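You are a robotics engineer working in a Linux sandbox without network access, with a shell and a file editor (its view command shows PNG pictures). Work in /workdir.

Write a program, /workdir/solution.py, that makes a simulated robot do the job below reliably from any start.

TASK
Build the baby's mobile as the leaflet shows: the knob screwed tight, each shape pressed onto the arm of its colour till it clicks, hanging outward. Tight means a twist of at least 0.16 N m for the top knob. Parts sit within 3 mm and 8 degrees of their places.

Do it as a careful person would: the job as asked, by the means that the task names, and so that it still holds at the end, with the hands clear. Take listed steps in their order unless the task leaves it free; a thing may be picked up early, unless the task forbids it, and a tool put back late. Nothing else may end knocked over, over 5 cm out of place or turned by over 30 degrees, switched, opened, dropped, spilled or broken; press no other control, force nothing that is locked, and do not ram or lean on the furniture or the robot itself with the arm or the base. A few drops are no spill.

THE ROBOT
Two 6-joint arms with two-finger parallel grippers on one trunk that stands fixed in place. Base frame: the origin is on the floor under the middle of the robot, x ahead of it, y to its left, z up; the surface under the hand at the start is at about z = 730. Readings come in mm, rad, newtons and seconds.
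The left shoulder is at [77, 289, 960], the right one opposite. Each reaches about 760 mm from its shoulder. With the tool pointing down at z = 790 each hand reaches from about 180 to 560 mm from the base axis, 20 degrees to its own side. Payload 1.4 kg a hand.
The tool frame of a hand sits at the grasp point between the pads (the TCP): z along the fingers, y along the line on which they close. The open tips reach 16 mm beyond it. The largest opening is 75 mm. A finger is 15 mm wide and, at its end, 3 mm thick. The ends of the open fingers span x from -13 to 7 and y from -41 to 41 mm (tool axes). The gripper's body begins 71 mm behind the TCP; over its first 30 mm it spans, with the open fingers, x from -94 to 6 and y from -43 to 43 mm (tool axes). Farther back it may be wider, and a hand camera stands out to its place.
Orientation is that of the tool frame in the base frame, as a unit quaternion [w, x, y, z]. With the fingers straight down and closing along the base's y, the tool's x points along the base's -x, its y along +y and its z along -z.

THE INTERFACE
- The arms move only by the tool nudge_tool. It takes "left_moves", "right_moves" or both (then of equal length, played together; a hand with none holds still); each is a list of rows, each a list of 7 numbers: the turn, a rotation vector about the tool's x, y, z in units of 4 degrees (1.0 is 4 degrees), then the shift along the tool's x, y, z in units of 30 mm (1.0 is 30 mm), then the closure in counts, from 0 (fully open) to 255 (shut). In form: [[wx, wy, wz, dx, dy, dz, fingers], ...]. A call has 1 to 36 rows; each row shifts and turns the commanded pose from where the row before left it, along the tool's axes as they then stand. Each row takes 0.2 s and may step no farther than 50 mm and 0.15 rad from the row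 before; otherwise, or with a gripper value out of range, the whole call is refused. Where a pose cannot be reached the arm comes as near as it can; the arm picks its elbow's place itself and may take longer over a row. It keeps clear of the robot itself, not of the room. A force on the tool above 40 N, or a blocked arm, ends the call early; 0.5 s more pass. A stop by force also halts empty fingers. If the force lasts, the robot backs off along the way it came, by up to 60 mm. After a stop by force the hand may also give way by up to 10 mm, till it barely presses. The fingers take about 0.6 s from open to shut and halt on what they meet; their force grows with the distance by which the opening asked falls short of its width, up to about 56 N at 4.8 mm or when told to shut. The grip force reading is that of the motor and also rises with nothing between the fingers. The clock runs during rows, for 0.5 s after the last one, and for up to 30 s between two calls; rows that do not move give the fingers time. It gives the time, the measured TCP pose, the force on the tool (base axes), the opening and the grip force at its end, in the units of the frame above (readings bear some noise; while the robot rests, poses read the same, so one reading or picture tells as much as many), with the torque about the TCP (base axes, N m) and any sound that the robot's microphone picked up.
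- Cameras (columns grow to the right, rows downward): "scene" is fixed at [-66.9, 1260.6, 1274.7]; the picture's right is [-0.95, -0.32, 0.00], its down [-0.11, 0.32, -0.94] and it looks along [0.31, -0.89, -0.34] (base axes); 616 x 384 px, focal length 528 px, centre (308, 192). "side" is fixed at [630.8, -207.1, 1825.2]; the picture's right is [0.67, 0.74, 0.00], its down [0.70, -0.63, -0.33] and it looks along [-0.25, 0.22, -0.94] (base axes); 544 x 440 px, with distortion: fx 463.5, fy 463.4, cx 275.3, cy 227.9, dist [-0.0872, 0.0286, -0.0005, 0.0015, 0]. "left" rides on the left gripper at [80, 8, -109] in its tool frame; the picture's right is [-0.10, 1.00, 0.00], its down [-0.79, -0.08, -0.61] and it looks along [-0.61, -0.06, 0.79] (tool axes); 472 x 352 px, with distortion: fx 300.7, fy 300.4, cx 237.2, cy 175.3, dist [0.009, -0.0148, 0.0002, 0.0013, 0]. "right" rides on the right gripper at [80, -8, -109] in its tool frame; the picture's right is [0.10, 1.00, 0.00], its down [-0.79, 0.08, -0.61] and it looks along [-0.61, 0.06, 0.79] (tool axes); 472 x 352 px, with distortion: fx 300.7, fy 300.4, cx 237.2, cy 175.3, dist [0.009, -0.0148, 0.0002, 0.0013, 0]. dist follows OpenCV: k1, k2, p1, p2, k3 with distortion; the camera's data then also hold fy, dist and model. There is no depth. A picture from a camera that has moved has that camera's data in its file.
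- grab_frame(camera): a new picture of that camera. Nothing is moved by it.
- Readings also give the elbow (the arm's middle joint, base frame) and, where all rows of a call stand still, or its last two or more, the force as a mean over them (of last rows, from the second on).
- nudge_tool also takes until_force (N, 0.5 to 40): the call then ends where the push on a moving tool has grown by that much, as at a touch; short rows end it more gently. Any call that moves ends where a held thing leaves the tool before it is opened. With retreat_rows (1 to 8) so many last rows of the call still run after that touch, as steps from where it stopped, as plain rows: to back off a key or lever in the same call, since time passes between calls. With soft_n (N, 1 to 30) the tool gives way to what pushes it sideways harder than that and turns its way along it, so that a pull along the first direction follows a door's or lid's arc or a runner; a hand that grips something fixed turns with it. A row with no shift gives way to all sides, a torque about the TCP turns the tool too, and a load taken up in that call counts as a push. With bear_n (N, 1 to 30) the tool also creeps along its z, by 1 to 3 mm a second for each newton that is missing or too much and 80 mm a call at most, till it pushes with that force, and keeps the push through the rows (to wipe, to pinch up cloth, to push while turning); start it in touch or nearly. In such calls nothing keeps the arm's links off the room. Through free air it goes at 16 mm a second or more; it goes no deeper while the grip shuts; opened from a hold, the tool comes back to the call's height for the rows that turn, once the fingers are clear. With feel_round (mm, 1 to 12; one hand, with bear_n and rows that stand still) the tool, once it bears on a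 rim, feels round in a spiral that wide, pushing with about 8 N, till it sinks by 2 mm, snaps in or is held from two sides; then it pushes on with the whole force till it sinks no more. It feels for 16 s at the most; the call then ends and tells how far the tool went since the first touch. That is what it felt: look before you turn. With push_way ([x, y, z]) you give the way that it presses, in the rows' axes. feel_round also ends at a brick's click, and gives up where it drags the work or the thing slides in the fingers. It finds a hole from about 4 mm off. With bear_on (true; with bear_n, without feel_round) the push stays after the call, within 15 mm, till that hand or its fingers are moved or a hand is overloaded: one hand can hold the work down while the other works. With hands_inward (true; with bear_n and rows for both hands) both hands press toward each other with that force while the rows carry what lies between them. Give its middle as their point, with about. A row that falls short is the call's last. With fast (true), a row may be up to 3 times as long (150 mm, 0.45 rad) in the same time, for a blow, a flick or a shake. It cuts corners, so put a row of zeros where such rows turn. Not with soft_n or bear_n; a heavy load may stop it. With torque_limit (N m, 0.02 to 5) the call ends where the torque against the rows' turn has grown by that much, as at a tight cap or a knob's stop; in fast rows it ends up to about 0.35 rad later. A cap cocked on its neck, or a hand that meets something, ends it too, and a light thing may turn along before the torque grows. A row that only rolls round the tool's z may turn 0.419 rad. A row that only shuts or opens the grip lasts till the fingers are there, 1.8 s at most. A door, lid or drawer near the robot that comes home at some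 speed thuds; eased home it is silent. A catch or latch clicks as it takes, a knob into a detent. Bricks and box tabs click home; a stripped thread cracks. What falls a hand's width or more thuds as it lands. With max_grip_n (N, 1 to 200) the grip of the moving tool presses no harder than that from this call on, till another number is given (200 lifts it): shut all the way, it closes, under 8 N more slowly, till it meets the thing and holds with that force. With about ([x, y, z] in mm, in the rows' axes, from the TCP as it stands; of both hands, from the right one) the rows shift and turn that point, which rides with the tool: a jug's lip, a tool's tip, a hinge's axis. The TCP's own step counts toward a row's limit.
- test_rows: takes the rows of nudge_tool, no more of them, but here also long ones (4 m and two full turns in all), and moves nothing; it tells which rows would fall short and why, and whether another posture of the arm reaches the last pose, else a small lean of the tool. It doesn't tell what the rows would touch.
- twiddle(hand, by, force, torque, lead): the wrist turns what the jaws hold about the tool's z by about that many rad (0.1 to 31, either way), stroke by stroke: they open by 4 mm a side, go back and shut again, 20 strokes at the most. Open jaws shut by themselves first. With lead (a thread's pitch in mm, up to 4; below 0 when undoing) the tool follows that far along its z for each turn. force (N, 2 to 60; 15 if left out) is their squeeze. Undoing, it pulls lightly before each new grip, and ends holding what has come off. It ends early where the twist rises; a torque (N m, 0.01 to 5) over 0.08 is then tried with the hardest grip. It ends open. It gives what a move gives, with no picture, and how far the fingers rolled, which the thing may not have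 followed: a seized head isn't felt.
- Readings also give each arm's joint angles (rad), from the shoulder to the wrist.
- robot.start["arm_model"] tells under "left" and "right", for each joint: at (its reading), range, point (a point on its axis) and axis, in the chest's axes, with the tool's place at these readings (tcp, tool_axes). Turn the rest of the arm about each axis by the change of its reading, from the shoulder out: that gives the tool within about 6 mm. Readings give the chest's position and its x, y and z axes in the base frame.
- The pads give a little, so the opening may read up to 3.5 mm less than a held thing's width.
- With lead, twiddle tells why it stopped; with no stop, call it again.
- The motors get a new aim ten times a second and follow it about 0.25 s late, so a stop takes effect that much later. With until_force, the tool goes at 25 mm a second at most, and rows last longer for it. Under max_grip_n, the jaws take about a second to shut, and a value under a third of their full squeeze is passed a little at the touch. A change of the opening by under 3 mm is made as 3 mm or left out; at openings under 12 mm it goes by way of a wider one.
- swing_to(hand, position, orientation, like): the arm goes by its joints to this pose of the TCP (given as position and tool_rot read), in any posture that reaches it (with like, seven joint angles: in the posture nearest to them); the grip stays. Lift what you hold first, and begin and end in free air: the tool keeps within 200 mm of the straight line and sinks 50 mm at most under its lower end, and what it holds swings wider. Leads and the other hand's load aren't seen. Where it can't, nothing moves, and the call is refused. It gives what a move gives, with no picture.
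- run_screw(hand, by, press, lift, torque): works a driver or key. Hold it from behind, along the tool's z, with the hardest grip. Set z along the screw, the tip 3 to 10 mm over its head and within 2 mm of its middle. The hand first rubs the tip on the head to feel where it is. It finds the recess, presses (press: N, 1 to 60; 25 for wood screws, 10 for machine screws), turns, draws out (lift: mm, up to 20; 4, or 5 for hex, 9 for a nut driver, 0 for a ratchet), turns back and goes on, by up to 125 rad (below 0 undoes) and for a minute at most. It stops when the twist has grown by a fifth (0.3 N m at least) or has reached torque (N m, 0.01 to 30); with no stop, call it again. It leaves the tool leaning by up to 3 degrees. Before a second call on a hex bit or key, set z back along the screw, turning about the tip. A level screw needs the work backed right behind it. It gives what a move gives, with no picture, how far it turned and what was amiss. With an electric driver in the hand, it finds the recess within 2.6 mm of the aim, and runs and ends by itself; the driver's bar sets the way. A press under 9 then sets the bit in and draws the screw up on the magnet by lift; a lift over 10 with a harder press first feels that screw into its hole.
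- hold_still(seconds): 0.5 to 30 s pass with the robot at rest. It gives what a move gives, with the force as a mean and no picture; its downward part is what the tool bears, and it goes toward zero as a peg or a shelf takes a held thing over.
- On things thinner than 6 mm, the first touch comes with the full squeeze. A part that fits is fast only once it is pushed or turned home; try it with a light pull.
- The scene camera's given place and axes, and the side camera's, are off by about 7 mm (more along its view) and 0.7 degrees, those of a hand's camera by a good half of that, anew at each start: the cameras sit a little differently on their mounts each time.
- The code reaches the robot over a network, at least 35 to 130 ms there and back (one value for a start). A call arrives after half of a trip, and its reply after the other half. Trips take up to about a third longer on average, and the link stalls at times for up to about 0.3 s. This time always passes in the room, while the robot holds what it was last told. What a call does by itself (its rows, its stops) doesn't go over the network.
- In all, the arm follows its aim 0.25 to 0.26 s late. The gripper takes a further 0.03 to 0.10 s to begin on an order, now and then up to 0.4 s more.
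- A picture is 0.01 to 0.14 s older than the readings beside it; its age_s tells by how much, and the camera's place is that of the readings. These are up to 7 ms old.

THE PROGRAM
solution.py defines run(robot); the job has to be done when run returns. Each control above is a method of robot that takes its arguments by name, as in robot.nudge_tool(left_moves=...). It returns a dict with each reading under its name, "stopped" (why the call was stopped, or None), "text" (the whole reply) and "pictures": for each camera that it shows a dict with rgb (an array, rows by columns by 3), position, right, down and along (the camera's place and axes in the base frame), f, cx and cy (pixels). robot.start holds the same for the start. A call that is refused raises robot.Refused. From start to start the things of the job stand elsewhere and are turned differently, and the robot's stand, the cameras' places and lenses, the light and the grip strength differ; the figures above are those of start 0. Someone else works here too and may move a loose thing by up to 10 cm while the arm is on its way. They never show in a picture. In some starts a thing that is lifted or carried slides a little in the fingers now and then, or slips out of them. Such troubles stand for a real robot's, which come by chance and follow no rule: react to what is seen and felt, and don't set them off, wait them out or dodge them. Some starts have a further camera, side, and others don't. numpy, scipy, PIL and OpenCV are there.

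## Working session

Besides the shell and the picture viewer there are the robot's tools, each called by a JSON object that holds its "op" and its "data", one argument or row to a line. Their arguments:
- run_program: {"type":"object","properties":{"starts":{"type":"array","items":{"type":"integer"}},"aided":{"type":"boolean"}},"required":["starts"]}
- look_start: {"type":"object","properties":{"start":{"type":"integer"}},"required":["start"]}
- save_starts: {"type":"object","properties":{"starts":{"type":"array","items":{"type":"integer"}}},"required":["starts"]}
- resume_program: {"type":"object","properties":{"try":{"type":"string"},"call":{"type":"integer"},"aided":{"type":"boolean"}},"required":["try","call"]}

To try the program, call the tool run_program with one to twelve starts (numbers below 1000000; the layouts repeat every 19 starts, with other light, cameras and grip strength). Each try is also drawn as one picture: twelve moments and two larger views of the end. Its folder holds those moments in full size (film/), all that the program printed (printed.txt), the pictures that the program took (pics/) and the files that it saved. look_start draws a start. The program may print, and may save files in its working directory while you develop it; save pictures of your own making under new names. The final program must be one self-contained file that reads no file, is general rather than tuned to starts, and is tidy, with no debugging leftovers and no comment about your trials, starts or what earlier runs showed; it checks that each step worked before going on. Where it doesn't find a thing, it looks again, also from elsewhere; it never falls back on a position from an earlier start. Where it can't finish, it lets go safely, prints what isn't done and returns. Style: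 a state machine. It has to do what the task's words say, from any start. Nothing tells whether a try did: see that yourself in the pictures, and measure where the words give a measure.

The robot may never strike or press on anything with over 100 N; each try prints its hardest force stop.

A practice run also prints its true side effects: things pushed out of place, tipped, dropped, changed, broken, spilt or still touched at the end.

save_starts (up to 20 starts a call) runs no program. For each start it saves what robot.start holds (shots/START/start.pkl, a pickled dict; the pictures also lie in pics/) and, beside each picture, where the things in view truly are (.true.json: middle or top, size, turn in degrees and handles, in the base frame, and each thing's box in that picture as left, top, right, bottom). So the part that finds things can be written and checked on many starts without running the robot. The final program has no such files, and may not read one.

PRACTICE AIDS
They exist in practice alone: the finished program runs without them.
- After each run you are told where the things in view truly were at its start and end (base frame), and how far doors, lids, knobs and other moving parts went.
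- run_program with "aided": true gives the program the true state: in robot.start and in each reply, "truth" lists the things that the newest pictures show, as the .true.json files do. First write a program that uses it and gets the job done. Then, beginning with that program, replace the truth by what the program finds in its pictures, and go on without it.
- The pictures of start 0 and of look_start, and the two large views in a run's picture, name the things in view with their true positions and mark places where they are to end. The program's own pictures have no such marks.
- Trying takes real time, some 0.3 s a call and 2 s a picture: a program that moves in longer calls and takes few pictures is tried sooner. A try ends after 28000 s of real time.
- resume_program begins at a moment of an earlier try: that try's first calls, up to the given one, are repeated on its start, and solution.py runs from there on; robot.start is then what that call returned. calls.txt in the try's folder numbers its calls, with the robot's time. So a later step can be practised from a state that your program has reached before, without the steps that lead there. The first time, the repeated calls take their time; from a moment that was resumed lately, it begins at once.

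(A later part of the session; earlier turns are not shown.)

View /workdir/v/a.png

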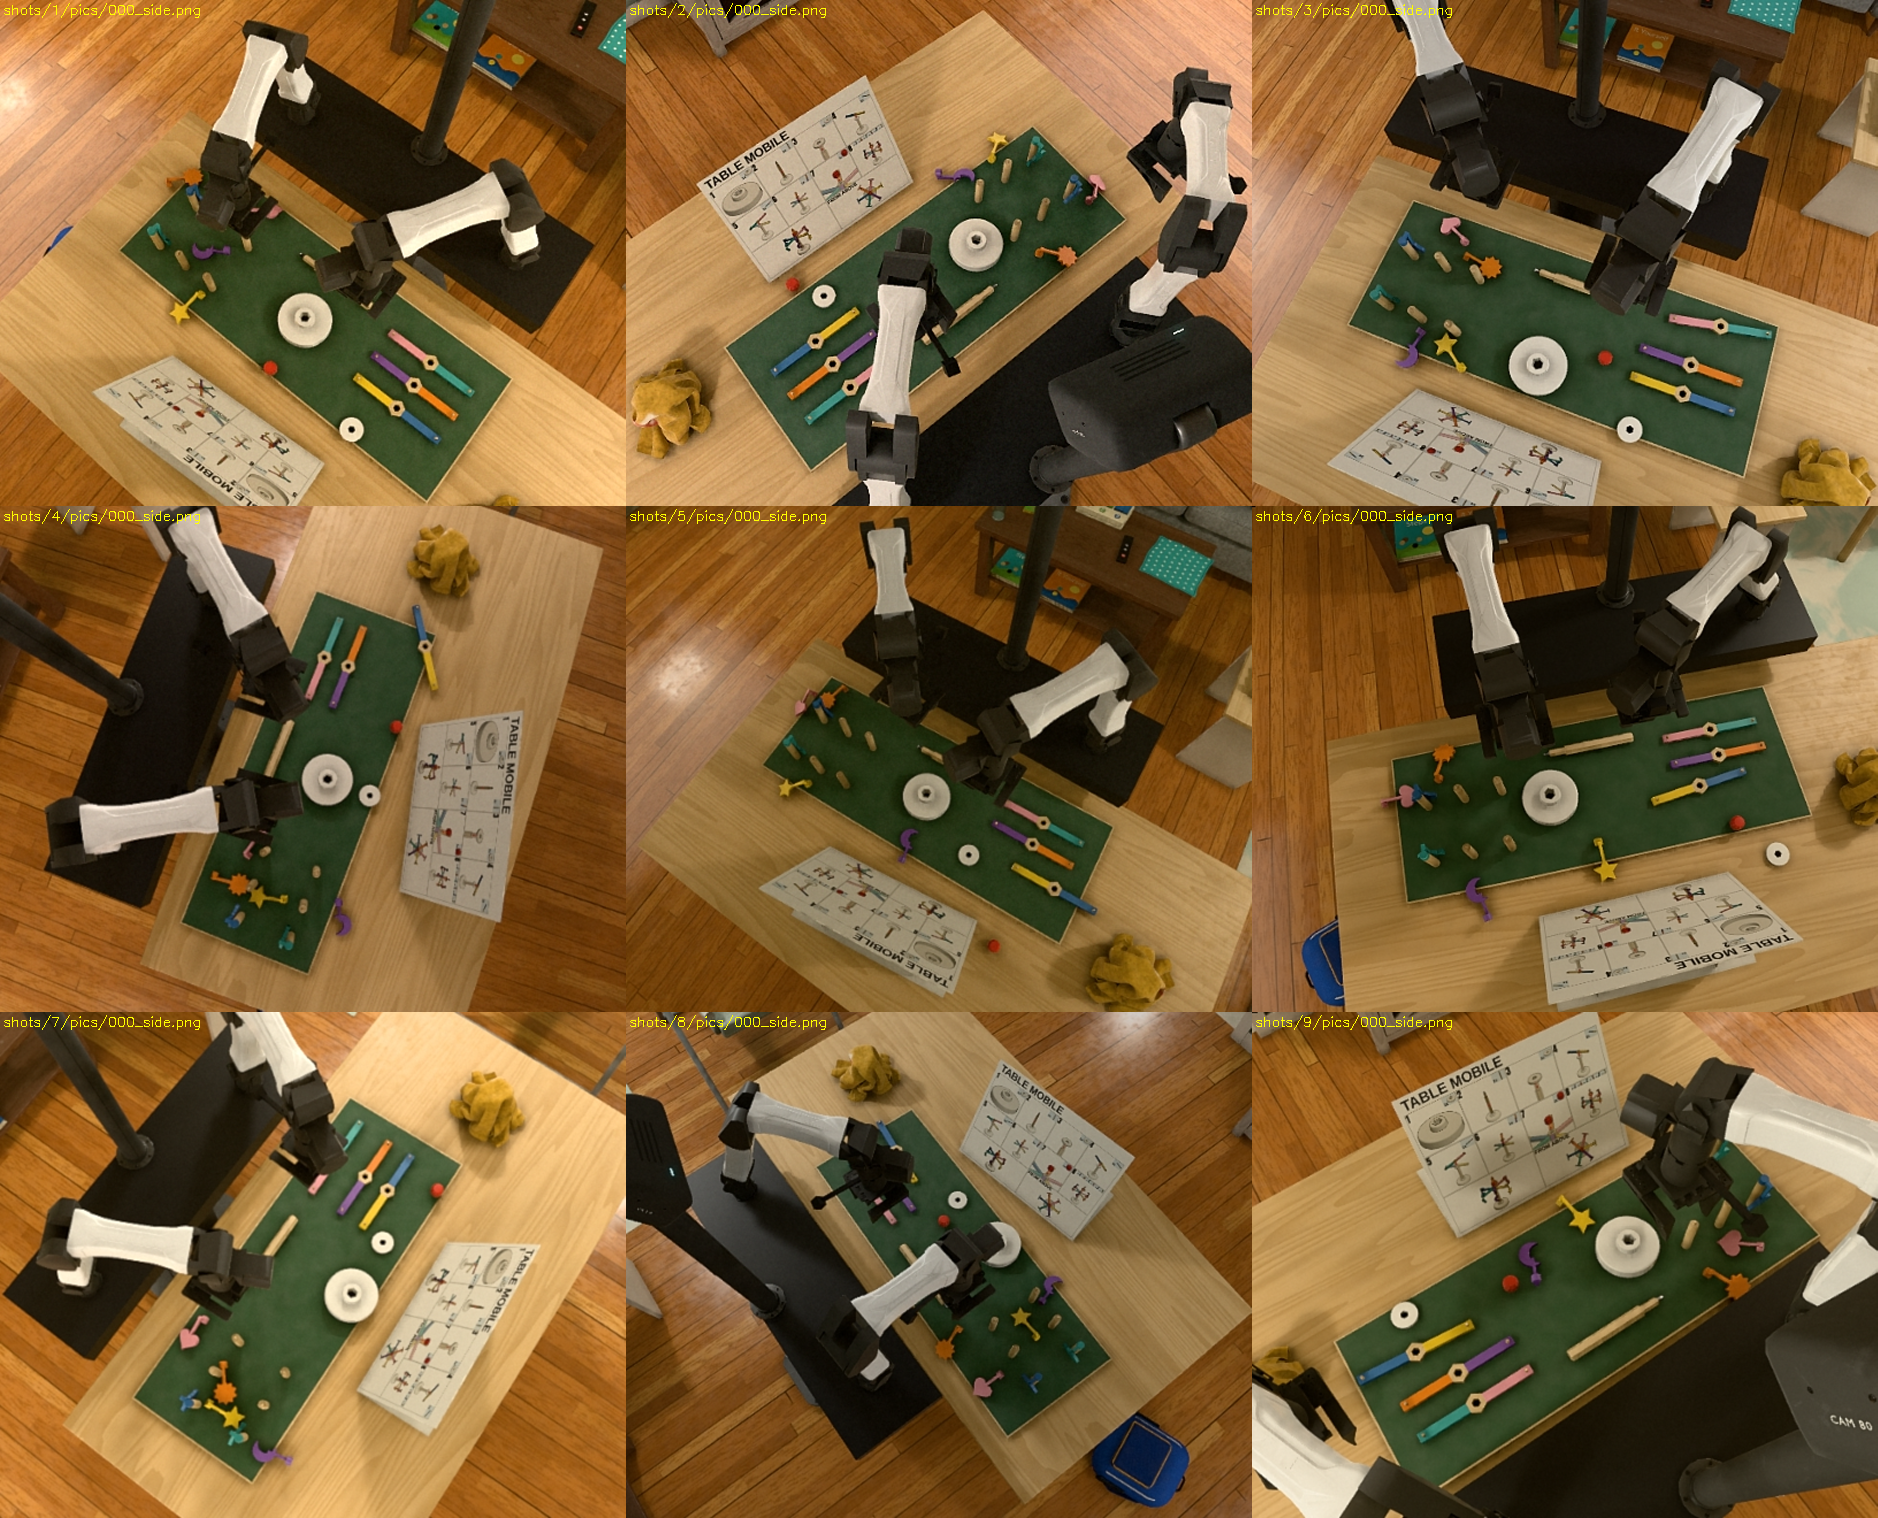

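View /workdir/v/b.png

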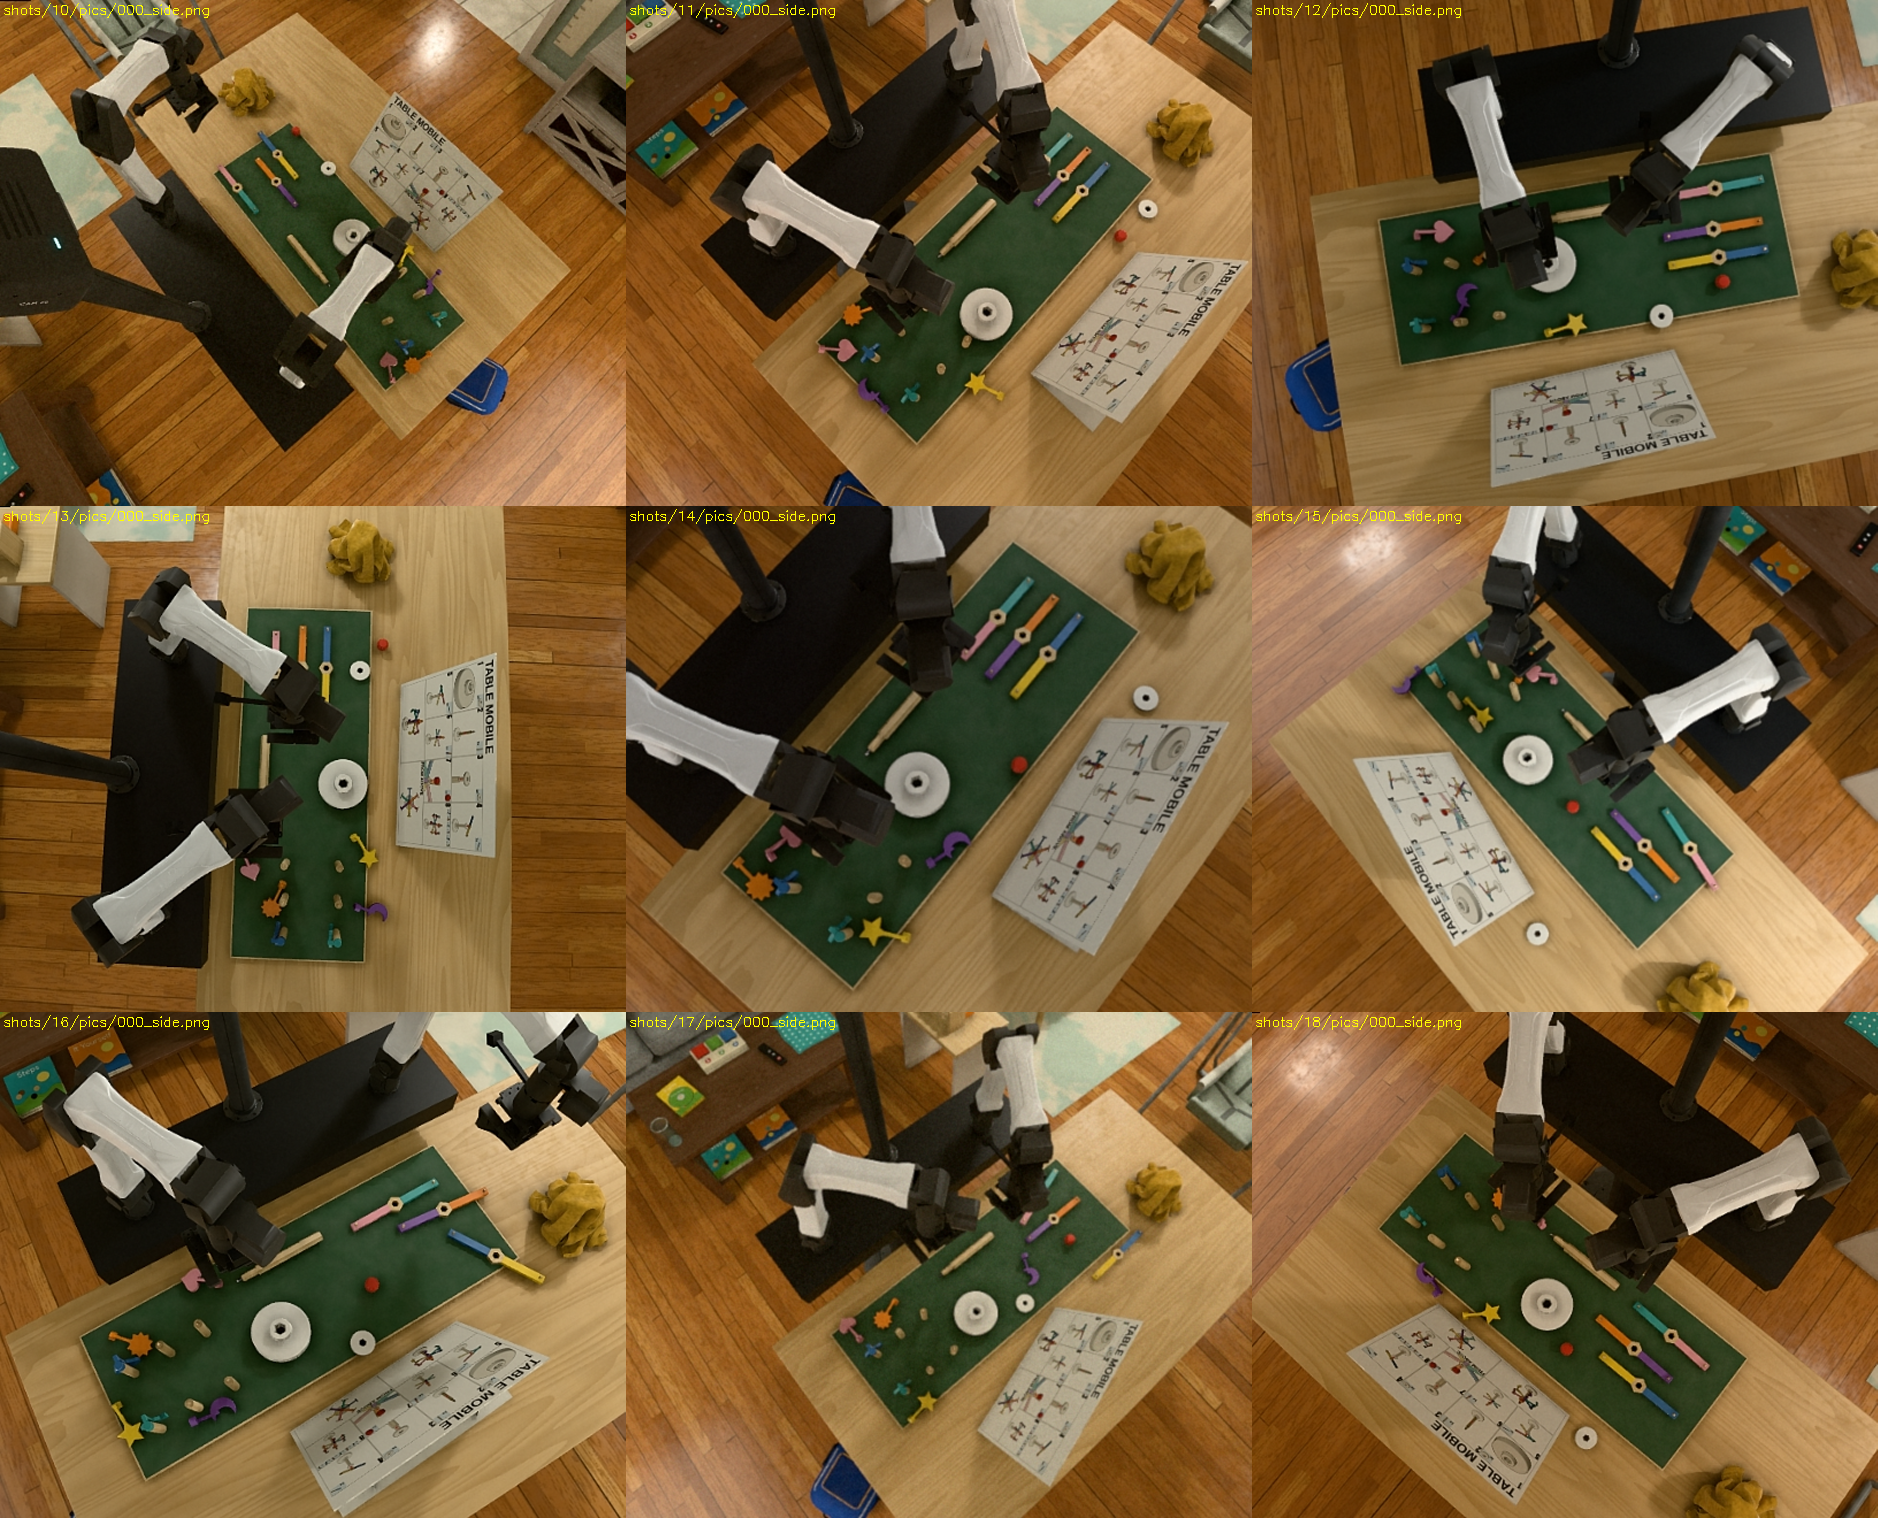

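```bash
cd /workdir; cat > tr.py <<'E'
import json,glob,sys
for s in map(int,sys.argv[1:]):
    T={}
    for f in glob.glob(f'shots/{s}/pics/*.true.json'):
        for t in json.load(open(f))['things']:
            if 'yaw' in t: T[t['name']]=t
            else: print('   ',t)
    print('start',s, '|', '; '.join(f"{n.split()[0][:3]}{n.split()[-1][:4]} {int(t['centre'][0])},{int(t['centre'][1])},{int(t['centre'][2])} y{int(t['yaw'])} t{t['tilt']}" for n,t in sorted(T.items(),key=lambda x:('hanging' in x[0],x[0]))))
E
python3 tr.py $(seq 9 18); grep -h -o '{"name": "baby[^}]*}' shots/*/pics/*.true.json | head -3;  cat shots/*/pics/*.true.json | grep -o '"name": "[^"]*"' | sort | uniq -c; python3 -c "
import pickle
for s in range(19):
    d=pickle.load(open(f'shots/{s}/start.pkl','rb'))
    print(s,d['left_position'],d['right_position'],d['chest position'],{c:(p['rgb'].shape[:2],round(p['f'])) for c,p in d['pictures'].items()}, d['pictures']['scene']['position'], d['pictures']['side']['position'])
"
```

```text
    {'name': 'toddler t-shirt', 'centre': [508.0, 538.0, 765.0], 'corners': [[581.0, 462.0, 742.0], [599.0, 585.0, 732.0], [467.0, 642.0, 738.0], [426.0, 484.0, 737.0]], 'top_z': 850.0, 'own_corners': [[415.0, 514.0, 734.0], [508.0, 508.0, 731.0], [584.0, 473.0, 733.0], [476.0, 633.0, 731.0]], 'lies_open': 0.22, 'neck': [599.0, 579.0, 739.0], 'box': [-8, 290, 45, 325]}
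    {'name': 'toddler t-shirt', 'centre': [508.0, 538.0, 765.0], 'corners': [[581.0, 462.0, 742.0], [599.0, 585.0, 732.0], [467.0, 642.0, 738.0], [426.0, 484.0, 737.0]], 'top_z': 850.0, 'own_corners': [[415.0, 514.0, 734.0], [508.0, 508.0, 731.0], [584.0, 473.0, 733.0], [476.0, 633.0, 731.0]], 'lies_open': 0.22, 'neck': [599.0, 579.0, 739.0], 'box': [318, 127, 383, 174]}
    {'name': 'toddler t-shirt', 'centre': [508.0, 538.0, 765.0], 'corners': [[581.0, 462.0, 742.0], [599.0, 585.0, 732.0], [467.0, 642.0, 738.0], [426.0, 484.0, 737.0]], 'top_z': 850.0, 'own_corners': [[415.0, 514.0, 734.0], [508.0, 508.0, 731.0], [584.0, 473.0, 733.0], [476.0, 633.0, 731.0]], 'lies_open': 0.22, 'neck': [599.0, 579.0, 739.0]}
    {'name': 'toddler t-shirt', 'centre': [508.0, 538.0, 765.0], 'corners': [[581.0, 462.0, 742.0], [599.0, 585.0, 732.0], [467.0, 642.0, 738.0], [426.0, 484.0, 737.0]], 'top_z': 850.0, 'own_corners': [[415.0, 514.0, 734.0], [508.0, 508.0, 731.0], [584.0, 473.0, 733.0], [476.0, 633.0, 731.0]], 'lies_open': 0.22, 'neck': [599.0, 579.0, 739.0], 'box': [254, 126, 385, 254]}
start 9 | greboar 365,-71,782 y-91 t0; hubdisc 509,248,743 y-53 t0; mobmast 265,-69,749 y95 t90; oraarm 355,219,748 y89 t0; pinarm 290,220,748 y-91 t0; topknob 447,49,751 y117 t0; weifoot 385,-182,760 y91 t0; yelarm 432,264,748 y-96 t0; bluclou 319,-455,799 y-1 t5; orasun 217,-298,742 y179 t70; pinhear 264,-372,744 y92 t74; purmoon 463,-7,755 y6 t90; teafish 449,-458,800 y-1 t5; yelstar 509,-141,740 y-172 t79
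    {'name': 'toddler t-shirt', 'centre': [558.0, 588.0, 765.0], 'corners': [[631.0, 512.0, 742.0], [649.0, 635.0, 732.0], [517.0, 692.0, 738.0], [476.0, 534.0, 737.0]], 'top_z': 850.0, 'own_corners': [[465.0, 564.0, 734.0], [558.0, 558.0, 731.0], [634.0, 523.0, 733.0], [526.0, 683.0, 731.0]], 'lies_open': 0.22, 'neck': [649.0, 629.0, 739.0], 'box': [190, 58, 240, 102]}
    {'name': 'toddler t-shirt', 'centre': [558.0, 588.0, 765.0], 'corners': [[631.0, 512.0, 742.0], [649.0, 635.0, 732.0], [517.0, 692.0, 738.0], [476.0, 534.0, 737.0]], 'top_z': 850.0, 'own_corners': [[465.0, 564.0, 734.0], [558.0, 558.0, 731.0], [634.0, 523.0, 733.0], [526.0, 683.0, 731.0]], 'lies_open': 0.22, 'neck': [649.0, 629.0, 739.0], 'box': [46, 260, 146, 360]}
    {'name': 'toddler t-shirt', 'centre': [558.0, 588.0, 765.0], 'corners': [[631.0, 512.0, 742.0], [649.0, 635.0, 732.0], [517.0, 692.0, 738.0], [476.0, 534.0, 737.0]], 'top_z': 850.0, 'own_corners': [[465.0, 564.0, 734.0], [558.0, 558.0, 731.0], [634.0, 523.0, 733.0], [526.0, 683.0, 731.0]], 'lies_open': 0.22, 'neck': [649.0, 629.0, 739.0]}
    {'name': 'toddler t-shirt', 'centre': [558.0, 588.0, 765.0], 'corners': [[631.0, 512.0, 742.0], [649.0, 635.0, 732.0], [517.0, 692.0, 738.0], [476.0, 534.0, 737.0]], 'top_z': 850.0, 'own_corners': [[465.0, 564.0, 734.0], [558.0, 558.0, 731.0], [634.0, 523.0, 733.0], [526.0, 683.0, 731.0]], 'lies_open': 0.22, 'neck': [649.0, 629.0, 739.0], 'box': [287, 153, 407, 263]}
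start 10 | greboar 416,-61,782 y-92 t0; hubdisc 582,153,743 y19 t0; mobmast 316,-58,749 y104 t90; oraarm 412,229,748 y88 t0; pinarm 296,299,748 y88 t0; topknob 589,338,751 y52 t0; weifoot 473,-91,760 y161 t0; yelarm 482,310,748 y-94 t0; bluclou 362,-445,799 y-2 t5; orasun 365,-514,745 y156 t74; pinhear 289,-468,744 y103 t74; purmoon 565,-366,755 y3 t90; teafish 492,-450,800 y-2 t5; yelstar 565,-243,741 y18 t66
start 11 | greboar 416,55,782 y-90 t0; hubdisc 624,433,734 y86 t0; mobmast 316,54,749 y110 t90; oraarm 400,345,748 y90 t0; pinarm 335,345,748 y-90 t0; topknob 616,316,742 y-164 t0; weifoot 500,-75,760 y154 t0; yelarm 465,345,748 y-90 t0; bluclou 378,-330,799 y0 t5; orasun 280,-277,745 y-120 t73; pinhear 304,-379,745 y41 t73; purmoon 441,-398,755 y-119 t90; teafish 508,-330,800 y0 t5; yelstar 616,-203,740 y-163 t79
start 12 | greboar 375,-135,782 y-90 t0; hubdisc 533,3,743 y113 t0; mobmast 275,-135,749 y90 t90; oraarm 360,155,748 y90 t0; pinarm 269,177,748 y-89 t0; topknob 481,151,751 y-43 t0; weifoot 375,-227,760 y-86 t0; yelarm 425,155,748 y-90 t0; bluclou 335,-520,799 y0 t5; orasun 315,-349,745 y109 t74; pinhear 263,-469,744 y133 t74; purmoon 425,-432,755 y178 t90; teafish 465,-520,800 y0 t5; yelstar 520,-215,745 y98 t73
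start 13 | bableaf 716,59,863 y-91 t0; greboar 375,15,782 y-90 t0; hubdisc 514,302,743 y-123 t0; mobmast 275,15,749 y117 t90; oraarm 360,305,748 y90 t0; pinarm 292,289,748 y92 t0; topknob 573,376,742 y-78 t0; weifoot 476,2,760 y-75 t0; yelarm 425,305,748 y-90 t0; bluclou 335,-370,799 y0 t5; orasun 316,-292,745 y-112 t73; pinhear 249,-204,744 y-118 t74; purmoon 557,-309,753 y0 t81; teafish 465,-370,800 y0 t5; yelstar 531,-163,743 y-15 t70
start 14 | greboar 375,11,782 y-90 t0; hubdisc 636,357,734 y-129 t0; mobmast 275,11,749 y94 t90; oraarm 360,301,748 y90 t0; pinarm 295,301,748 y-90 t0; topknob 521,79,751 y29 t0; weifoot 392,-76,760 y-33 t0; yelarm 425,301,748 y-90 t0; bluclou 335,-374,799 y0 t5; orasun 262,-413,745 y11 t74; pinhear 268,-320,744 y128 t74; purmoon 513,-136,755 y100 t90; teafish 465,-374,800 y0 t5; yelstar 524,-329,740 y-153 t79
start 15 | bableaf 741,60,863 y-100 t0; greboar 420,88,782 y-90 t0; hubdisc 738,360,734 y-4 t0; mobmast 320,87,749 y104 t90; oraarm 403,378,748 y90 t0; pinarm 325,460,748 y79 t0; topknob 470,189,751 y61 t0; weifoot 475,24,760 y87 t0; yelarm 468,378,748 y-90 t0; bluclou 383,-297,799 y0 t5; orasun 315,-178,745 y-172 t74; pinhear 303,-128,744 y-104 t74; purmoon 575,-359,755 y-50 t90; teafish 513,-297,800 y0 t5; yelstar 489,-167,745 y93 t73
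    {'name': 'toddler t-shirt', 'centre': [508.0, 538.0, 765.0], 'corners': [[581.0, 462.0, 742.0], [599.0, 585.0, 732.0], [467.0, 642.0, 738.0], [426.0, 484.0, 737.0]], 'top_z': 850.0, 'own_corners': [[415.0, 514.0, 734.0], [508.0, 508.0, 731.0], [584.0, 473.0, 733.0], [476.0, 633.0, 731.0]], 'lies_open': 0.22, 'neck': [599.0, 579.0, 739.0], 'box': [459, 139, 529, 213]}
    {'name': 'toddler t-shirt', 'centre': [508.0, 538.0, 765.0], 'corners': [[581.0, 462.0, 742.0], [599.0, 585.0, 732.0], [467.0, 642.0, 738.0], [426.0, 484.0, 737.0]], 'top_z': 850.0, 'own_corners': [[415.0, 514.0, 734.0], [508.0, 508.0, 731.0], [584.0, 473.0, 733.0], [476.0, 633.0, 731.0]], 'lies_open': 0.22, 'neck': [599.0, 579.0, 739.0], 'box': [271, 112, 333, 154]}
    {'name': 'toddler t-shirt', 'centre': [508.0, 538.0, 765.0], 'corners': [[581.0, 462.0, 742.0], [599.0, 585.0, 732.0], [467.0, 642.0, 738.0], [426.0, 484.0, 737.0]], 'top_z': 850.0, 'own_corners': [[415.0, 514.0, 734.0], [508.0, 508.0, 731.0], [584.0, 473.0, 733.0], [476.0, 633.0, 731.0]], 'lies_open': 0.22, 'neck': [599.0, 579.0, 739.0]}
    {'name': 'toddler t-shirt', 'centre': [508.0, 538.0, 765.0], 'corners': [[581.0, 462.0, 742.0], [599.0, 585.0, 732.0], [467.0, 642.0, 738.0], [426.0, 484.0, 737.0]], 'top_z': 850.0, 'own_corners': [[415.0, 514.0, 734.0], [508.0, 508.0, 731.0], [584.0, 473.0, 733.0], [476.0, 633.0, 731.0]], 'lies_open': 0.22, 'neck': [599.0, 579.0, 739.0], 'box': [289, 163, 437, 293]}
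start 16 | greboar 371,-87,782 y-89 t0; hubdisc 522,-28,743 y176 t0; mobmast 271,-89,749 y104 t90; oraarm 352,291,748 y85 t0; pinarm 287,202,748 y-89 t0; topknob 425,54,751 y16 t0; weifoot 419,-164,760 y-115 t0; yelarm 504,327,748 y30 t0; bluclou 338,-473,799 y1 t5; orasun 280,-452,745 y43 t73; pinhear 234,-262,745 y-128 t73; purmoon 493,-364,755 y111 t90; teafish 468,-471,800 y1 t5; yelstar 427,-528,745 y3 t73
start 17 | greboar 425,15,782 y-90 t0; hubdisc 548,52,743 y94 t0; mobmast 325,15,749 y103 t90; oraarm 410,305,748 y90 t0; pinarm 324,328,748 y-73 t0; topknob 492,293,751 y50 t0; weifoot 478,-80,760 y46 t0; yelarm 623,383,739 y-87 t0; bluclou 385,-370,799 y0 t5; orasun 314,-277,745 y-72 t73; pinhear 285,-387,742 y180 t69; purmoon 481,134,755 y5 t90; teafish 515,-371,800 y0 t5; yelstar 582,-369,745 y97 t73
start 18 | greboar 468,52,782 y-90 t0; hubdisc 693,324,734 y-159 t0; mobmast 368,52,749 y100 t90; oraarm 458,280,748 y-92 t0; pinarm 378,330,748 y87 t0; topknob 561,156,751 y144 t0; weifoot 508,52,760 y-90 t0; yelarm 519,342,748 y-90 t0; bluclou 428,-333,799 y0 t5; orasun 365,-223,745 y42 t74; pinhear 351,-121,744 y-156 t74; purmoon 653,-213,750 y0 t95; teafish 558,-334,800 y0 t5; yelstar 628,-58,740 y135 t79
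{"name": "baby mobile leaflet", "centre": [716.0, 59.0, 863.0], "size": [420.0, 193.0, 265.0], "yaw": -91.0, "tilt": 0, "foot_top_z": [730.0, 995.0], "box": [167, 236, 341, 347]}
{"name": "baby mobile leaflet", "centre": [716.0, 59.0, 863.0], "size": [420.0, 193.0, 265.0], "yaw": -91.0, "tilt": 0, "foot_top_z": [730.0, 995.0], "box": [177, 236, 409, 355]}
{"name": "baby mobile leaflet", "centre": [716.0, 59.0, 863.0], "size": [420.0, 193.0, 265.0], "yaw": -91.0, "tilt": 0, "foot_top_z": [730.0, 995.0], "box": [360, 120, 550, 282]}
     12 "name": "baby mobile leaflet"
     76 "name": "blue hanging cloud"
     76 "name": "green project board"
     76 "name": "hub disc"
     76 "name": "mobile mast"
     76 "name": "orange and purple arm"
     76 "name": "orange hanging sun"
     76 "name": "pink and teal arm"
     76 "name": "pink hanging heart"
     76 "name": "purple hanging moon"
     76 "name": "teal hanging fish"
     12 "name": "toddler t-shirt"
     76 "name": "top knob"
     76 "name": "weighted foot"
     76 "name": "yellow and blue arm"
     76 "name": "yellow hanging star"
0 [317.8, 102.0, 966.2] [255.9, -98.5, 1012.6] [0.1, 0.2, 960.0] {'scene': ((384, 616), 528), 'right': ((352, 472), 301), 'left': ((352, 472), 301), 'side': ((440, 544), 464)} [ -66.9 1260.6 1274.7] [ 630.8 -207.1 1825.2]
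1 [320.9, 93.5, 966.3] [343.6, -195.3, 966.1] [-0.0, 0.1, 960.1] {'scene': ((384, 616), 421), 'right': ((352, 472), 301), 'left': ((352, 472), 301), 'side': ((440, 544), 538)} [   7.8 -848.5 1292.3] [ 723.8  253.4 2127.6]
2 [268.8, 46.6, 1005.5] [203.6, -511.4, 1022.8] [0.1, -0.1, 959.9] {'scene': ((384, 616), 528), 'right': ((352, 472), 301), 'left': ((352, 472), 301), 'side': ((440, 544), 552)} [  24.  -976.7 1103. ] [  34.7  210.1 2110.2]
3 [329.5, 218.2, 993.8] [258.5, -87.3, 1018.4] [-0.0, 0.0, 959.8] {'scene': ((384, 616), 424), 'right': ((352, 472), 301), 'left': ((352, 472), 301), 'side': ((440, 544), 413)} [ 178.5  958.5 1258.5] [ 640.3  213.2 1782. ]
4 [258.5, 87.3, 1000.3] [305.2, -135.0, 964.9] [-0.2, 0.1, 960.0] {'scene': ((384, 616), 528), 'right': ((352, 472), 301), 'left': ((352, 472), 301), 'side': ((440, 544), 410)} [ 216.9 -918.5 1158. ] [ 465.5 -121.1 1908.6]
5 [306.0, 133.7, 966.1] [257.4, -91.0, 1013.8] [0.1, 0.0, 959.9] {'scene': ((384, 616), 528), 'right': ((352, 472), 301), 'left': ((352, 472), 301), 'side': ((440, 544), 381)} [  32.5  942.6 1104. ] [ 664.3  224.4 1860.3]
6 [270.7, -37.3, 966.9] [272.4, -286.7, 965.5] [0.0, -0.0, 960.0] {'scene': ((384, 616), 505), 'right': ((352, 472), 301), 'left': ((352, 472), 301), 'side': ((440, 544), 444)} [  164.2 -1068.4  1322.8] [ 708.5 -270.6 1843.1]
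7 [292.6, 161.0, 1000.7] [303.8, -138.6, 993.4] [-0.0, 0.0, 960.2] {'scene': ((384, 616), 528), 'right': ((352, 472), 301), 'left': ((352, 472), 301), 'side': ((440, 544), 528)} [ 106.5 -859.  1116.5] [ 632.2 -245.8 2141.5]
8 [273.7, 21.5, 966.2] [274.3, -284.4, 990.8] [0.0, 0.1, 960.0] {'scene': ((384, 616), 516), 'right': ((352, 472), 301), 'left': ((352, 472), 301), 'side': ((440, 544), 477)} [  104.5 -1021.   1142.4] [ 100.3 -536.2 2141.1]
9 [283.8, 420.5, 964.8] [278.2, -185.7, 1012.1] [0.1, 0.0, 959.8] {'scene': ((384, 616), 521), 'right': ((352, 472), 301), 'left': ((352, 472), 301), 'side': ((440, 544), 508)} [ 188.2 -924.2 1116.7] [  30.5  205.4 1771.5]
10 [279.5, 434.9, 993.4] [322.4, -228.5, 965.8] [-0.0, -0.1, 960.0] {'scene': ((384, 616), 528), 'right': ((352, 472), 301), 'left': ((352, 472), 301), 'side': ((440, 544), 308)} [-248.1 1046.1 1368.3] [ 151.  -290.3 1850.1]
11 [312.9, 123.2, 965.8] [338.8, -202.8, 966.2] [0.1, 0.0, 959.9] {'scene': ((384, 616), 525), 'right': ((352, 472), 301), 'left': ((352, 472), 301), 'side': ((440, 544), 404)} [ 104.3  940.4 1208.8] [ 567.3 -298.8 1850.1]
12 [272.1, -22.1, 966.8] [294.8, -263.3, 997.0] [0.1, 0.1, 959.9] {'scene': ((384, 616), 479), 'right': ((352, 472), 301), 'left': ((352, 472), 301), 'side': ((440, 544), 552)} [ -22.2 -896.4 1279.2] [ 501.8 -207.  2170.6]
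13 [313.4, 116.2, 966.1] [255.7, -94.7, 1003.4] [-0.0, 0.3, 959.9] {'scene': ((384, 616), 528), 'right': ((352, 472), 301), 'left': ((352, 472), 301), 'side': ((440, 544), 385)} [-1.0000e-01 -8.7320e+02  1.0568e+03] [ 413.8  -77.6 1860. ]
14 [265.8, 61.6, 966.1] [334.4, -210.6, 994.6] [0.1, -0.0, 960.0] {'scene': ((384, 616), 528), 'right': ((352, 472), 301), 'left': ((352, 472), 301), 'side': ((440, 544), 510)} [ -222.1 -1616.4  1312.9] [ 556.2 -201.6 1874.4]
15 [341.0, 202.9, 966.0] [314.5, -117.1, 965.9] [-0.0, 0.3, 960.0] {'scene': ((384, 616), 438), 'right': ((352, 472), 301), 'left': ((352, 472), 301), 'side': ((440, 544), 383)} [ 372.5 1004.9 1218.3] [ 570.5  286.4 1843.8]
16 [289.1, 411.7, 960.7] [283.7, -177.1, 1014.8] [0.1, -0.1, 960.0] {'scene': ((384, 616), 528), 'right': ((352, 472), 301), 'left': ((352, 472), 301), 'side': ((440, 544), 474)} [   19.7 -1041.9  1172.7] [ 682.4 -213.7 1876.6]
17 [304.6, 141.7, 966.0] [257.8, -92.9, 1013.9] [0.1, 0.0, 960.0] {'scene': ((384, 616), 528), 'right': ((352, 472), 301), 'left': ((352, 472), 301), 'side': ((440, 544), 343)} [  -76.8 -1223.8  1289.1] [ 574.  -297.9 1877. ]
18 [303.2, 139.9, 964.9] [320.9, -92.0, 965.1] [-0.1, 0.0, 960.0] {'scene': ((384, 616), 528), 'right': ((352, 472), 301), 'left': ((352, 472), 301), 'side': ((440, 544), 387)} [   71.1 -1139.2  1203.1] [ 543.8  147.5 1822.2]
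```

```bash
mkdir -p /workdir/dev && cd /workdir && cat > dev/base0.py <<'E'
import numpy as np, cv2, pickle, time
from scipy.spatial.transform import Rotation as Rot
np.set_printoptions(precision=2, suppress=True, linewidth=200)
def q2R(q): return Rot.from_quat([q[1],q[2],q[3],q[0]]).as_matrix()
def R2q(R):
    q=Rot.from_matrix(R).as_quat(); return [float(q[3]),float(q[0]),float(q[1]),float(q[2])]
def rv(v): return Rot.from_rotvec(v).as_matrix()
def lg(R): return Rot.from_matrix(R).as_rotvec()
DOWN=np.diag([-1.,1,-1])
def Rz(d): return rv([0,0,np.radians(d)])
def Ry(d): return rv([0,np.radians(d),0])
def Rx(d): return rv([np.radians(d),0,0])
LOG=[]
class Arm:
    def __init__(s,robot,side):
        s.r=robot; s.side=side; s.last=robot.start
        s.p,s.R=s.pose(); s.g=0
    def pose(s,o=None):
        o=o or s.last
        return np.array(o[s.side+'_position'],float),q2R(o[s.side+'_tool_rot'])
    def rows(s,p,R,step=30,astep=0.12,g=None):
        if g is None: g=s.g
        d=p-s.p; w=lg(s.R.T@R)
        n=int(max(1,np.ceil(np.linalg.norm(d)/step),np.ceil(np.linalg.norm(w)/astep)))
        out=[];Rc=s.R.copy()
        for i in range(n):
            out.append([*(w/n/np.radians(4)),*(Rc.T@d/n/30),g]); Rc=Rc@rv(w/n)
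        return [[float(x) for x in r] for r in out]
    def go(s,p,R=None,g=None,step=30,astep=0.12,still=0,**k):
        p=np.array(p,float); R=s.R if R is None else R
        if g is not None: s.g=g
        rows=s.rows(p,R,step,astep)+[[0,0,0,0,0,0,s.g]]*still
        for i in range(0,len(rows),36):
            o=s.r.nudge_tool(**{s.side+'_moves':rows[i:i+36]},**k)
        s.p,s.R=p,R; s.last=o
        a,B=s.pose()
        print(s.side,'t',o['clock'],'cmd',p,'err',a-p,'rot',np.degrees(lg(B@R.T)),'F',o[s.side+'_force'],'op',o[s.side+'_opening'],o['stopped'])
        LOG.append(('go',s.side,p,R,{k:v for k,v in o.items()}))
        return o
    def pic(s,cam=None):
        o=s.r.grab_frame(camera=cam or s.side); LOG.append(('pic',cam or s.side,None,None,o)); return o
def dump():
    pickle.dump(LOG,open('log.pkl','wb'))
E
cat dev/base0.py > solution.py; cat >> solution.py <<'E'
def run(robot):
    L=Arm(robot,'left'); Rr=Arm(robot,'right')
    print(robot.start.keys())
    Rr.go([250,-350,1000],DOWN)
    o=L.go([350,59,1000],Ry(-35)@DOWN)
    print(o['text']); print(o.keys()); print(o['pictures'].keys())
    o=L.pic(); print(o['text']); print(o.keys())
    for z,x in ((1000,600),(930,560),(860,520)):
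        for y in (200,110,20,-70):
            L.go([x,y,z],Ry(-35)@DOWN); L.pic()
    dump()
E
```

```text
(no output)
```

{"op": "run_program", "data": {
  "starts": [13],
  "aided": true
}}

```text
start 13: the program ran to its end; ended at 25 s after 27 calls; force stops 2, the hardest at 40 N; side effects: none; picture: runs/002_start13/film.png
truly, at the start (base frame, mm): weighted foot middle [476.0, 2.0, 760.0], turned -75.0 degrees; mobile mast middle [275.0, 15.0, 749.0], turned 117.0 degrees; hub disc middle [514.0, 302.0, 743.0], turned -123.0 degrees; yellow and blue arm middle [425.0, 305.0, 748.0], turned -90.0 degrees; pink and teal arm middle [292.0, 289.0, 748.0], turned 92.0 degrees; orange and purple arm middle [360.0, 305.0, 748.0], turned 90.0 degrees; top knob middle [573.0, 376.0, 742.0], turned -78.0 degrees; yellow hanging star middle [531.0, -163.0, 743.0], turned -15.0 degrees; blue hanging cloud middle [335.0, -370.0, 799.0], turned 0.0 degrees; pink hanging heart middle [249.0, -204.0, 744.0], turned -118.0 degrees; teal hanging fish middle [465.0, -370.0, 800.0], turned 0.0 degrees; orange hanging sun middle [316.0, -292.0, 745.0], turned -112.0 degrees; purple hanging moon middle [557.0, -309.0, 753.0], turned 0.0 degrees; green project board middle [375.0, 15.0, 782.0], turned -90.0 degrees; baby mobile leaflet middle [716.0, 59.0, 863.0], turned -91.0 degrees
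truly, at the end (base frame, mm): weighted foot middle [476.0, 2.0, 760.0], turned -75.0 degrees; mobile mast middle [275.0, 15.0, 749.0], turned 117.0 degrees; hub disc middle [514.0, 302.0, 743.0], turned -123.0 degrees; yellow and blue arm middle [425.0, 305.0, 748.0], turned -90.0 degrees; pink and teal arm middle [292.0, 289.0, 748.0], turned 92.0 degrees; orange and purple arm middle [360.0, 305.0, 748.0], turned 90.0 degrees; top knob middle [573.0, 376.0, 742.0], turned -78.0 degrees; yellow hanging star middle [531.0, -163.0, 743.0], turned -15.0 degrees; blue hanging cloud middle [335.0, -370.0, 799.0], turned 0.0 degrees; pink hanging heart middle [249.0, -204.0, 744.0], turned -118.0 degrees; teal hanging fish middle [465.0, -370.0, 800.0], turned 0.0 degrees; orange hanging sun middle [316.0, -292.0, 745.0], turned -112.0 degrees; purple hanging moon middle [557.0, -309.0, 753.0], turned 0.0 degrees; green project board middle [375.0, 15.0, 782.0], turned -90.0 degrees; baby mobile leaflet middle [716.0, 59.0, 863.0], turned -91.0 degrees
]
right_opening: 74.9
right_finger_force: 0.1
right_joint angles: [-0.209, -0.113, 0.0, 1.857, 1.408, 1.571, -0.202]
right_elbow: [50.0, -298.0, 1222.1]
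left joints allow a turn about the tool's z of: [2.967, -1.222]
chest position: [-0.0, 0.3, 959.9]
chest axes: [[1.0, 0.0, 0.0], [0.0, 1.0, 0.0], [0.0, 0.0, 1.0]]
dict_keys(['stopped', 'text', 'clock', 'left_position', 'left_tool_rot', 'left_force', 'left_wrist_torque', 'left_opening', 'left_finger_force', 'left_joint angles', 'left_elbow', 'right_position', 'right_tool_rot', 'right_force', 'right_wrist_torque', 'right_opening', 'right_finger_force', 'right_joint angles', 'right_elbow', "left joints allow a turn about the tool's z of", 'chest position', 'chest axes', 'truth', 'pictures'])
dict_keys([])
taken
dict_keys(['stopped', 'text', 'taken', 'truth', 'pictures'])
left t 6.9 cmd [ 600.  200. 1000.] err [7.2 2.9 3.5] rot [-0.38 -1.83  0.84] F [-5.9, 1.6, -3.1] op 74.9 None
left t 8.3 cmd [ 600.  110. 1000.] err [ 1.6 28.9  5.2] rot [-0.7  -1.25 -0.82] F [-5.3, 1.2, -0.3] op 74.9 None
left t 10.6 cmd [ 600.   20. 1000.] err [-12.9 115.1 -31.8] rot [ 1.33  5.09 -0.78] F [-2.3, 0.7, 3.2] op 74.9 stopped in row 2 (left hand): the force on the tool passed its limit at 40 N (the readings are from after the stop); the commanded pose is now the measured one
left t 11.7 cmd [ 600.  -70. 1000.] err [-32.2 202.9 -83.2] rot [ 4.09 13.66 -1.12] F [1.9, 0.0, -2.7] op 74.9 stopped in row 2 (left hand): the force on the tool passed its limit at 40 N (the readings are from after the stop); the commanded pose is now the measured one
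left t 14.4 cmd [560. 200. 930.] err [-34.3 207.3 -50.1] rot [ 3.7  12.38 -0.28] F [5.2, 1.5, -0.6] op 74.9 None
left t 15.7 cmd [560. 110. 930.] err [-37.  204.6 -58.9] rot [ 3.15 12.37 -2.74] F [6.9, -0.8, 0.3] op 74.9 None
left t 17.0 cmd [560.  20. 930.] err [-35.3 204.3 -57.2] rot [ 3.11 10.98 -2.63] F [-6.2, 1.0, -0.5] op 74.9 None
left t 18.4 cmd [560. -70. 930.] err [-38.5 205.7 -62.8] rot [ 2.86 10.85 -2.59] F [-6.1, 2.2, 0.1] op 74.9 None
left t 21.1 cmd [520. 200. 860.] err [-47.9 210.8 -37.8] rot [ 3.7  12.15 -0.28] F [-2.5, 0.1, 1.8] op 74.9 None
left t 22.4 cmd [520. 110. 860.] err [-49.8 211.5 -46.3] rot [ 3.23 12.49 -2.6 ] F [5.0, 0.4, -0.9] op 74.9 None
left t 23.7 cmd [520.  20. 860.] err [-53.6 212.4 -49.6] rot [ 3.26 11.79 -2.7 ] F [-4.7, 0.8, 1.1] op 74.9 None
left t 25.0 cmd [520. -70. 860.] err [-48.3 211.3 -55.6] rot [ 2.97 10.85 -2.55] F [-5.2, 2.6, 1.1] op 74.9 None
```

```bash
cd /workdir; ls runs/002_start13 runs/002_start13/*/ | head -80; head -50 runs/002_start13/printed.txt; cat runs/002_start13/calls.txt | head -8
```

```text
runs/002_start13:
calls.txt
film
film.png
log.pkl
pics
printed.txt
solution.py

runs/002_start13/film/:
00_0s.png
01_0s.png
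02_7s.png
03_7s.png
04_7s.png
05_14s.png
06_14s.png
07_21s.png
08_21s.png
09_21s.png
10_25s.png
11_25s.png

runs/002_start13/pics/:
000_left.json
000_left.png
000_right.json
000_right.png
000_scene.json
000_scene.png
000_side.json
000_side.png
003_left.json
003_left.png
006_left.json
006_left.png
008_left.json
008_left.png
010_left.json
010_left.png
012_left.json
012_left.png
015_left.json
015_left.png
017_left.json
017_left.png
019_left.json
019_left.png
021_left.json
021_left.png
024_left.json
024_left.png
026_left.json
026_left.png
028_left.json
028_left.png
030_left.json
030_left.png
dict_keys(['stopped', 'text', 'clock', 'left_position', 'left_tool_rot', 'left_force', 'left_wrist_torque', 'left_opening', 'left_finger_force', 'left_joint angles', 'left_elbow', 'right_position', 'right_tool_rot', 'right_force', 'right_wrist_torque', 'right_opening', 'right_finger_force', 'right_joint angles', 'right_elbow', 'chest position', 'chest axes', 'truth', 'pictures', 'arm_model'])
right t 2.4 cmd [ 250. -350. 1000.] err [-0.6  2.1 -0.6] rot [ 0.11  0.57 -1.38] F [-3.7, 0.5, -1.2] op 74.9 None
left t 4.2 cmd [ 350.   59. 1000.] err [-6.5  0.9 -3. ] rot [ 0.24  2.01 -1.13] F [2.8, -3.7, 2.3] op 74.9 None
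clock: 4.2
left_position: [343.5, 59.9, 997.0]
left_tool_rot: [0.284, 0.01, 0.959, -0.001]
left_force: [2.8, -3.7, 2.3]
left_wrist_torque: [0.04, 0.08, -0.05]
left_opening: 74.9
left_finger_force: 0.0
left_joint angles: [0.806, 0.112, 0.0, 1.677, 0.925, 1.97, 0.698]
left_elbow: [93.9, 264.0, 1222.2]
right_position: [250.0, -349.7, 999.3]
right_tool_rot: [-0.005, 0.004, 1.0, 0.001]
right_force: [-2.8, 1.0, -1.9]
right_wrist_torque: [0.0, 0.05, -0.05]
right_opening: 74.9
right_finger_force: 0.1
right_joint angles: [-0.209, -0.113, 0.0, 1.857, 1.408, 1.571, -0.202]
right_elbow: [50.0, -298.0, 1222.1]
left joints allow a turn about the tool's z of: [2.967, -1.222]
chest position: [-0.0, 0.3, 959.9]
chest axes: [[1.0, 0.0, 0.0], [0.0, 1.0, 0.0], [0.0, 0.0, 1.0]]
dict_keys(['stopped', 'text', 'clock', 'left_position', 'left_tool_rot', 'left_force', 'left_wrist_torque', 'left_opening', 'left_finger_force', 'left_joint angles', 'left_elbow', 'right_position', 'right_tool_rot', 'right_force', 'right_wrist_torque', 'right_opening', 'right_finger_force', 'right_joint angles', 'right_elbow', "left joints allow a turn about the tool's z of", 'chest position', 'chest axes', 'truth', 'pictures'])
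dict_keys([])
taken
dict_keys(['stopped', 'text', 'taken', 'truth', 'pictures'])
left t 6.9 cmd [ 600.  200. 1000.] err [7.2 2.9 3.5] rot [-0.38 -1.83  0.84] F [-5.9, 1.6, -3.1] op 74.9 None
left t 8.3 cmd [ 600.  110. 1000.] err [ 1.6 28.9  5.2] rot [-0.7  -1.25 -0.82] F [-5.3, 1.2, -0.3] op 74.9 None
left t 10.6 cmd [ 600.   20. 1000.] err [-12.9 115.1 -31.8] rot [ 1.33  5.09 -0.78] F [-2.3, 0.7, 3.2] op 74.9 stopped in row 2 (left hand): the force on the tool passed its limit at 40 N (the readings are from after the stop); the commanded pose is now the measured one
left t 11.7 cmd [ 600.  -70. 1000.] err [-32.2 202.9 -83.2] rot [ 4.09 13.66 -1.12] F [1.9, 0.0, -2.7] op 74.9 stopped in row 2 (left hand): the force on the tool passed its limit at 40 N (the readings are from after the stop); the commanded pose is now the measured one
left t 14.4 cmd [560. 200. 930.] err [-34.3 207.3 -50.1] rot [ 3.7  12.38 -0.28] F [5.2, 1.5, -0.6] op 74.9 None
left t 15.7 cmd [560. 110. 930.] err [-37.  204.6 -58.9] rot [ 3.15 12.37 -2.74] F [6.9, -0.8, 0.3] op 74.9 None
left t 17.0 cmd [560.  20. 930.] err [-35.3 204.3 -57.2] rot [ 3.11 10.98 -2.63] F [-6.2, 1.0, -0.5] op 74.9 None
left t 18.4 cmd [560. -70. 930.] err [-38.5 205.7 -62.8] rot [ 2.86 10.85 -2.59] F [-6.1, 2.2, 0.1] op 74.9 None
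left t 21.1 cmd [520. 200. 860.] err [-47.9 210.8 -37.8] rot [ 3.7  12.15 -0.28] F [-2.5, 0.1, 1.8] op 74.9 None
left t 22.4 cmd [520. 110. 860.] err [-49.8 211.5 -46.3] rot [ 3.23 12.49 -2.6 ] F [5.0, 0.4, -0.9] op 74.9 None
left t 23.7 cmd [520.  20. 860.] err [-53.6 212.4 -49.6] rot [ 3.26 11.79 -2.7 ] F [-4.7, 0.8, 1.1] op 74.9 None
left t 25.0 cmd [520. -70. 860.] err [-48.3 211.3 -55.6] rot [ 2.97 10.85 -2.55] F [-5.2, 2.6, 1.1] op 74.9 None
1 2.4 s nudge_tool
2 4.2 s nudge_tool
3 4.3 s grab_frame
4 6.9 s nudge_tool
5 7.0 s grab_frame
6 8.3 s nudge_tool
7 8.4 s grab_frame
8 10.6 s nudge_tool
```

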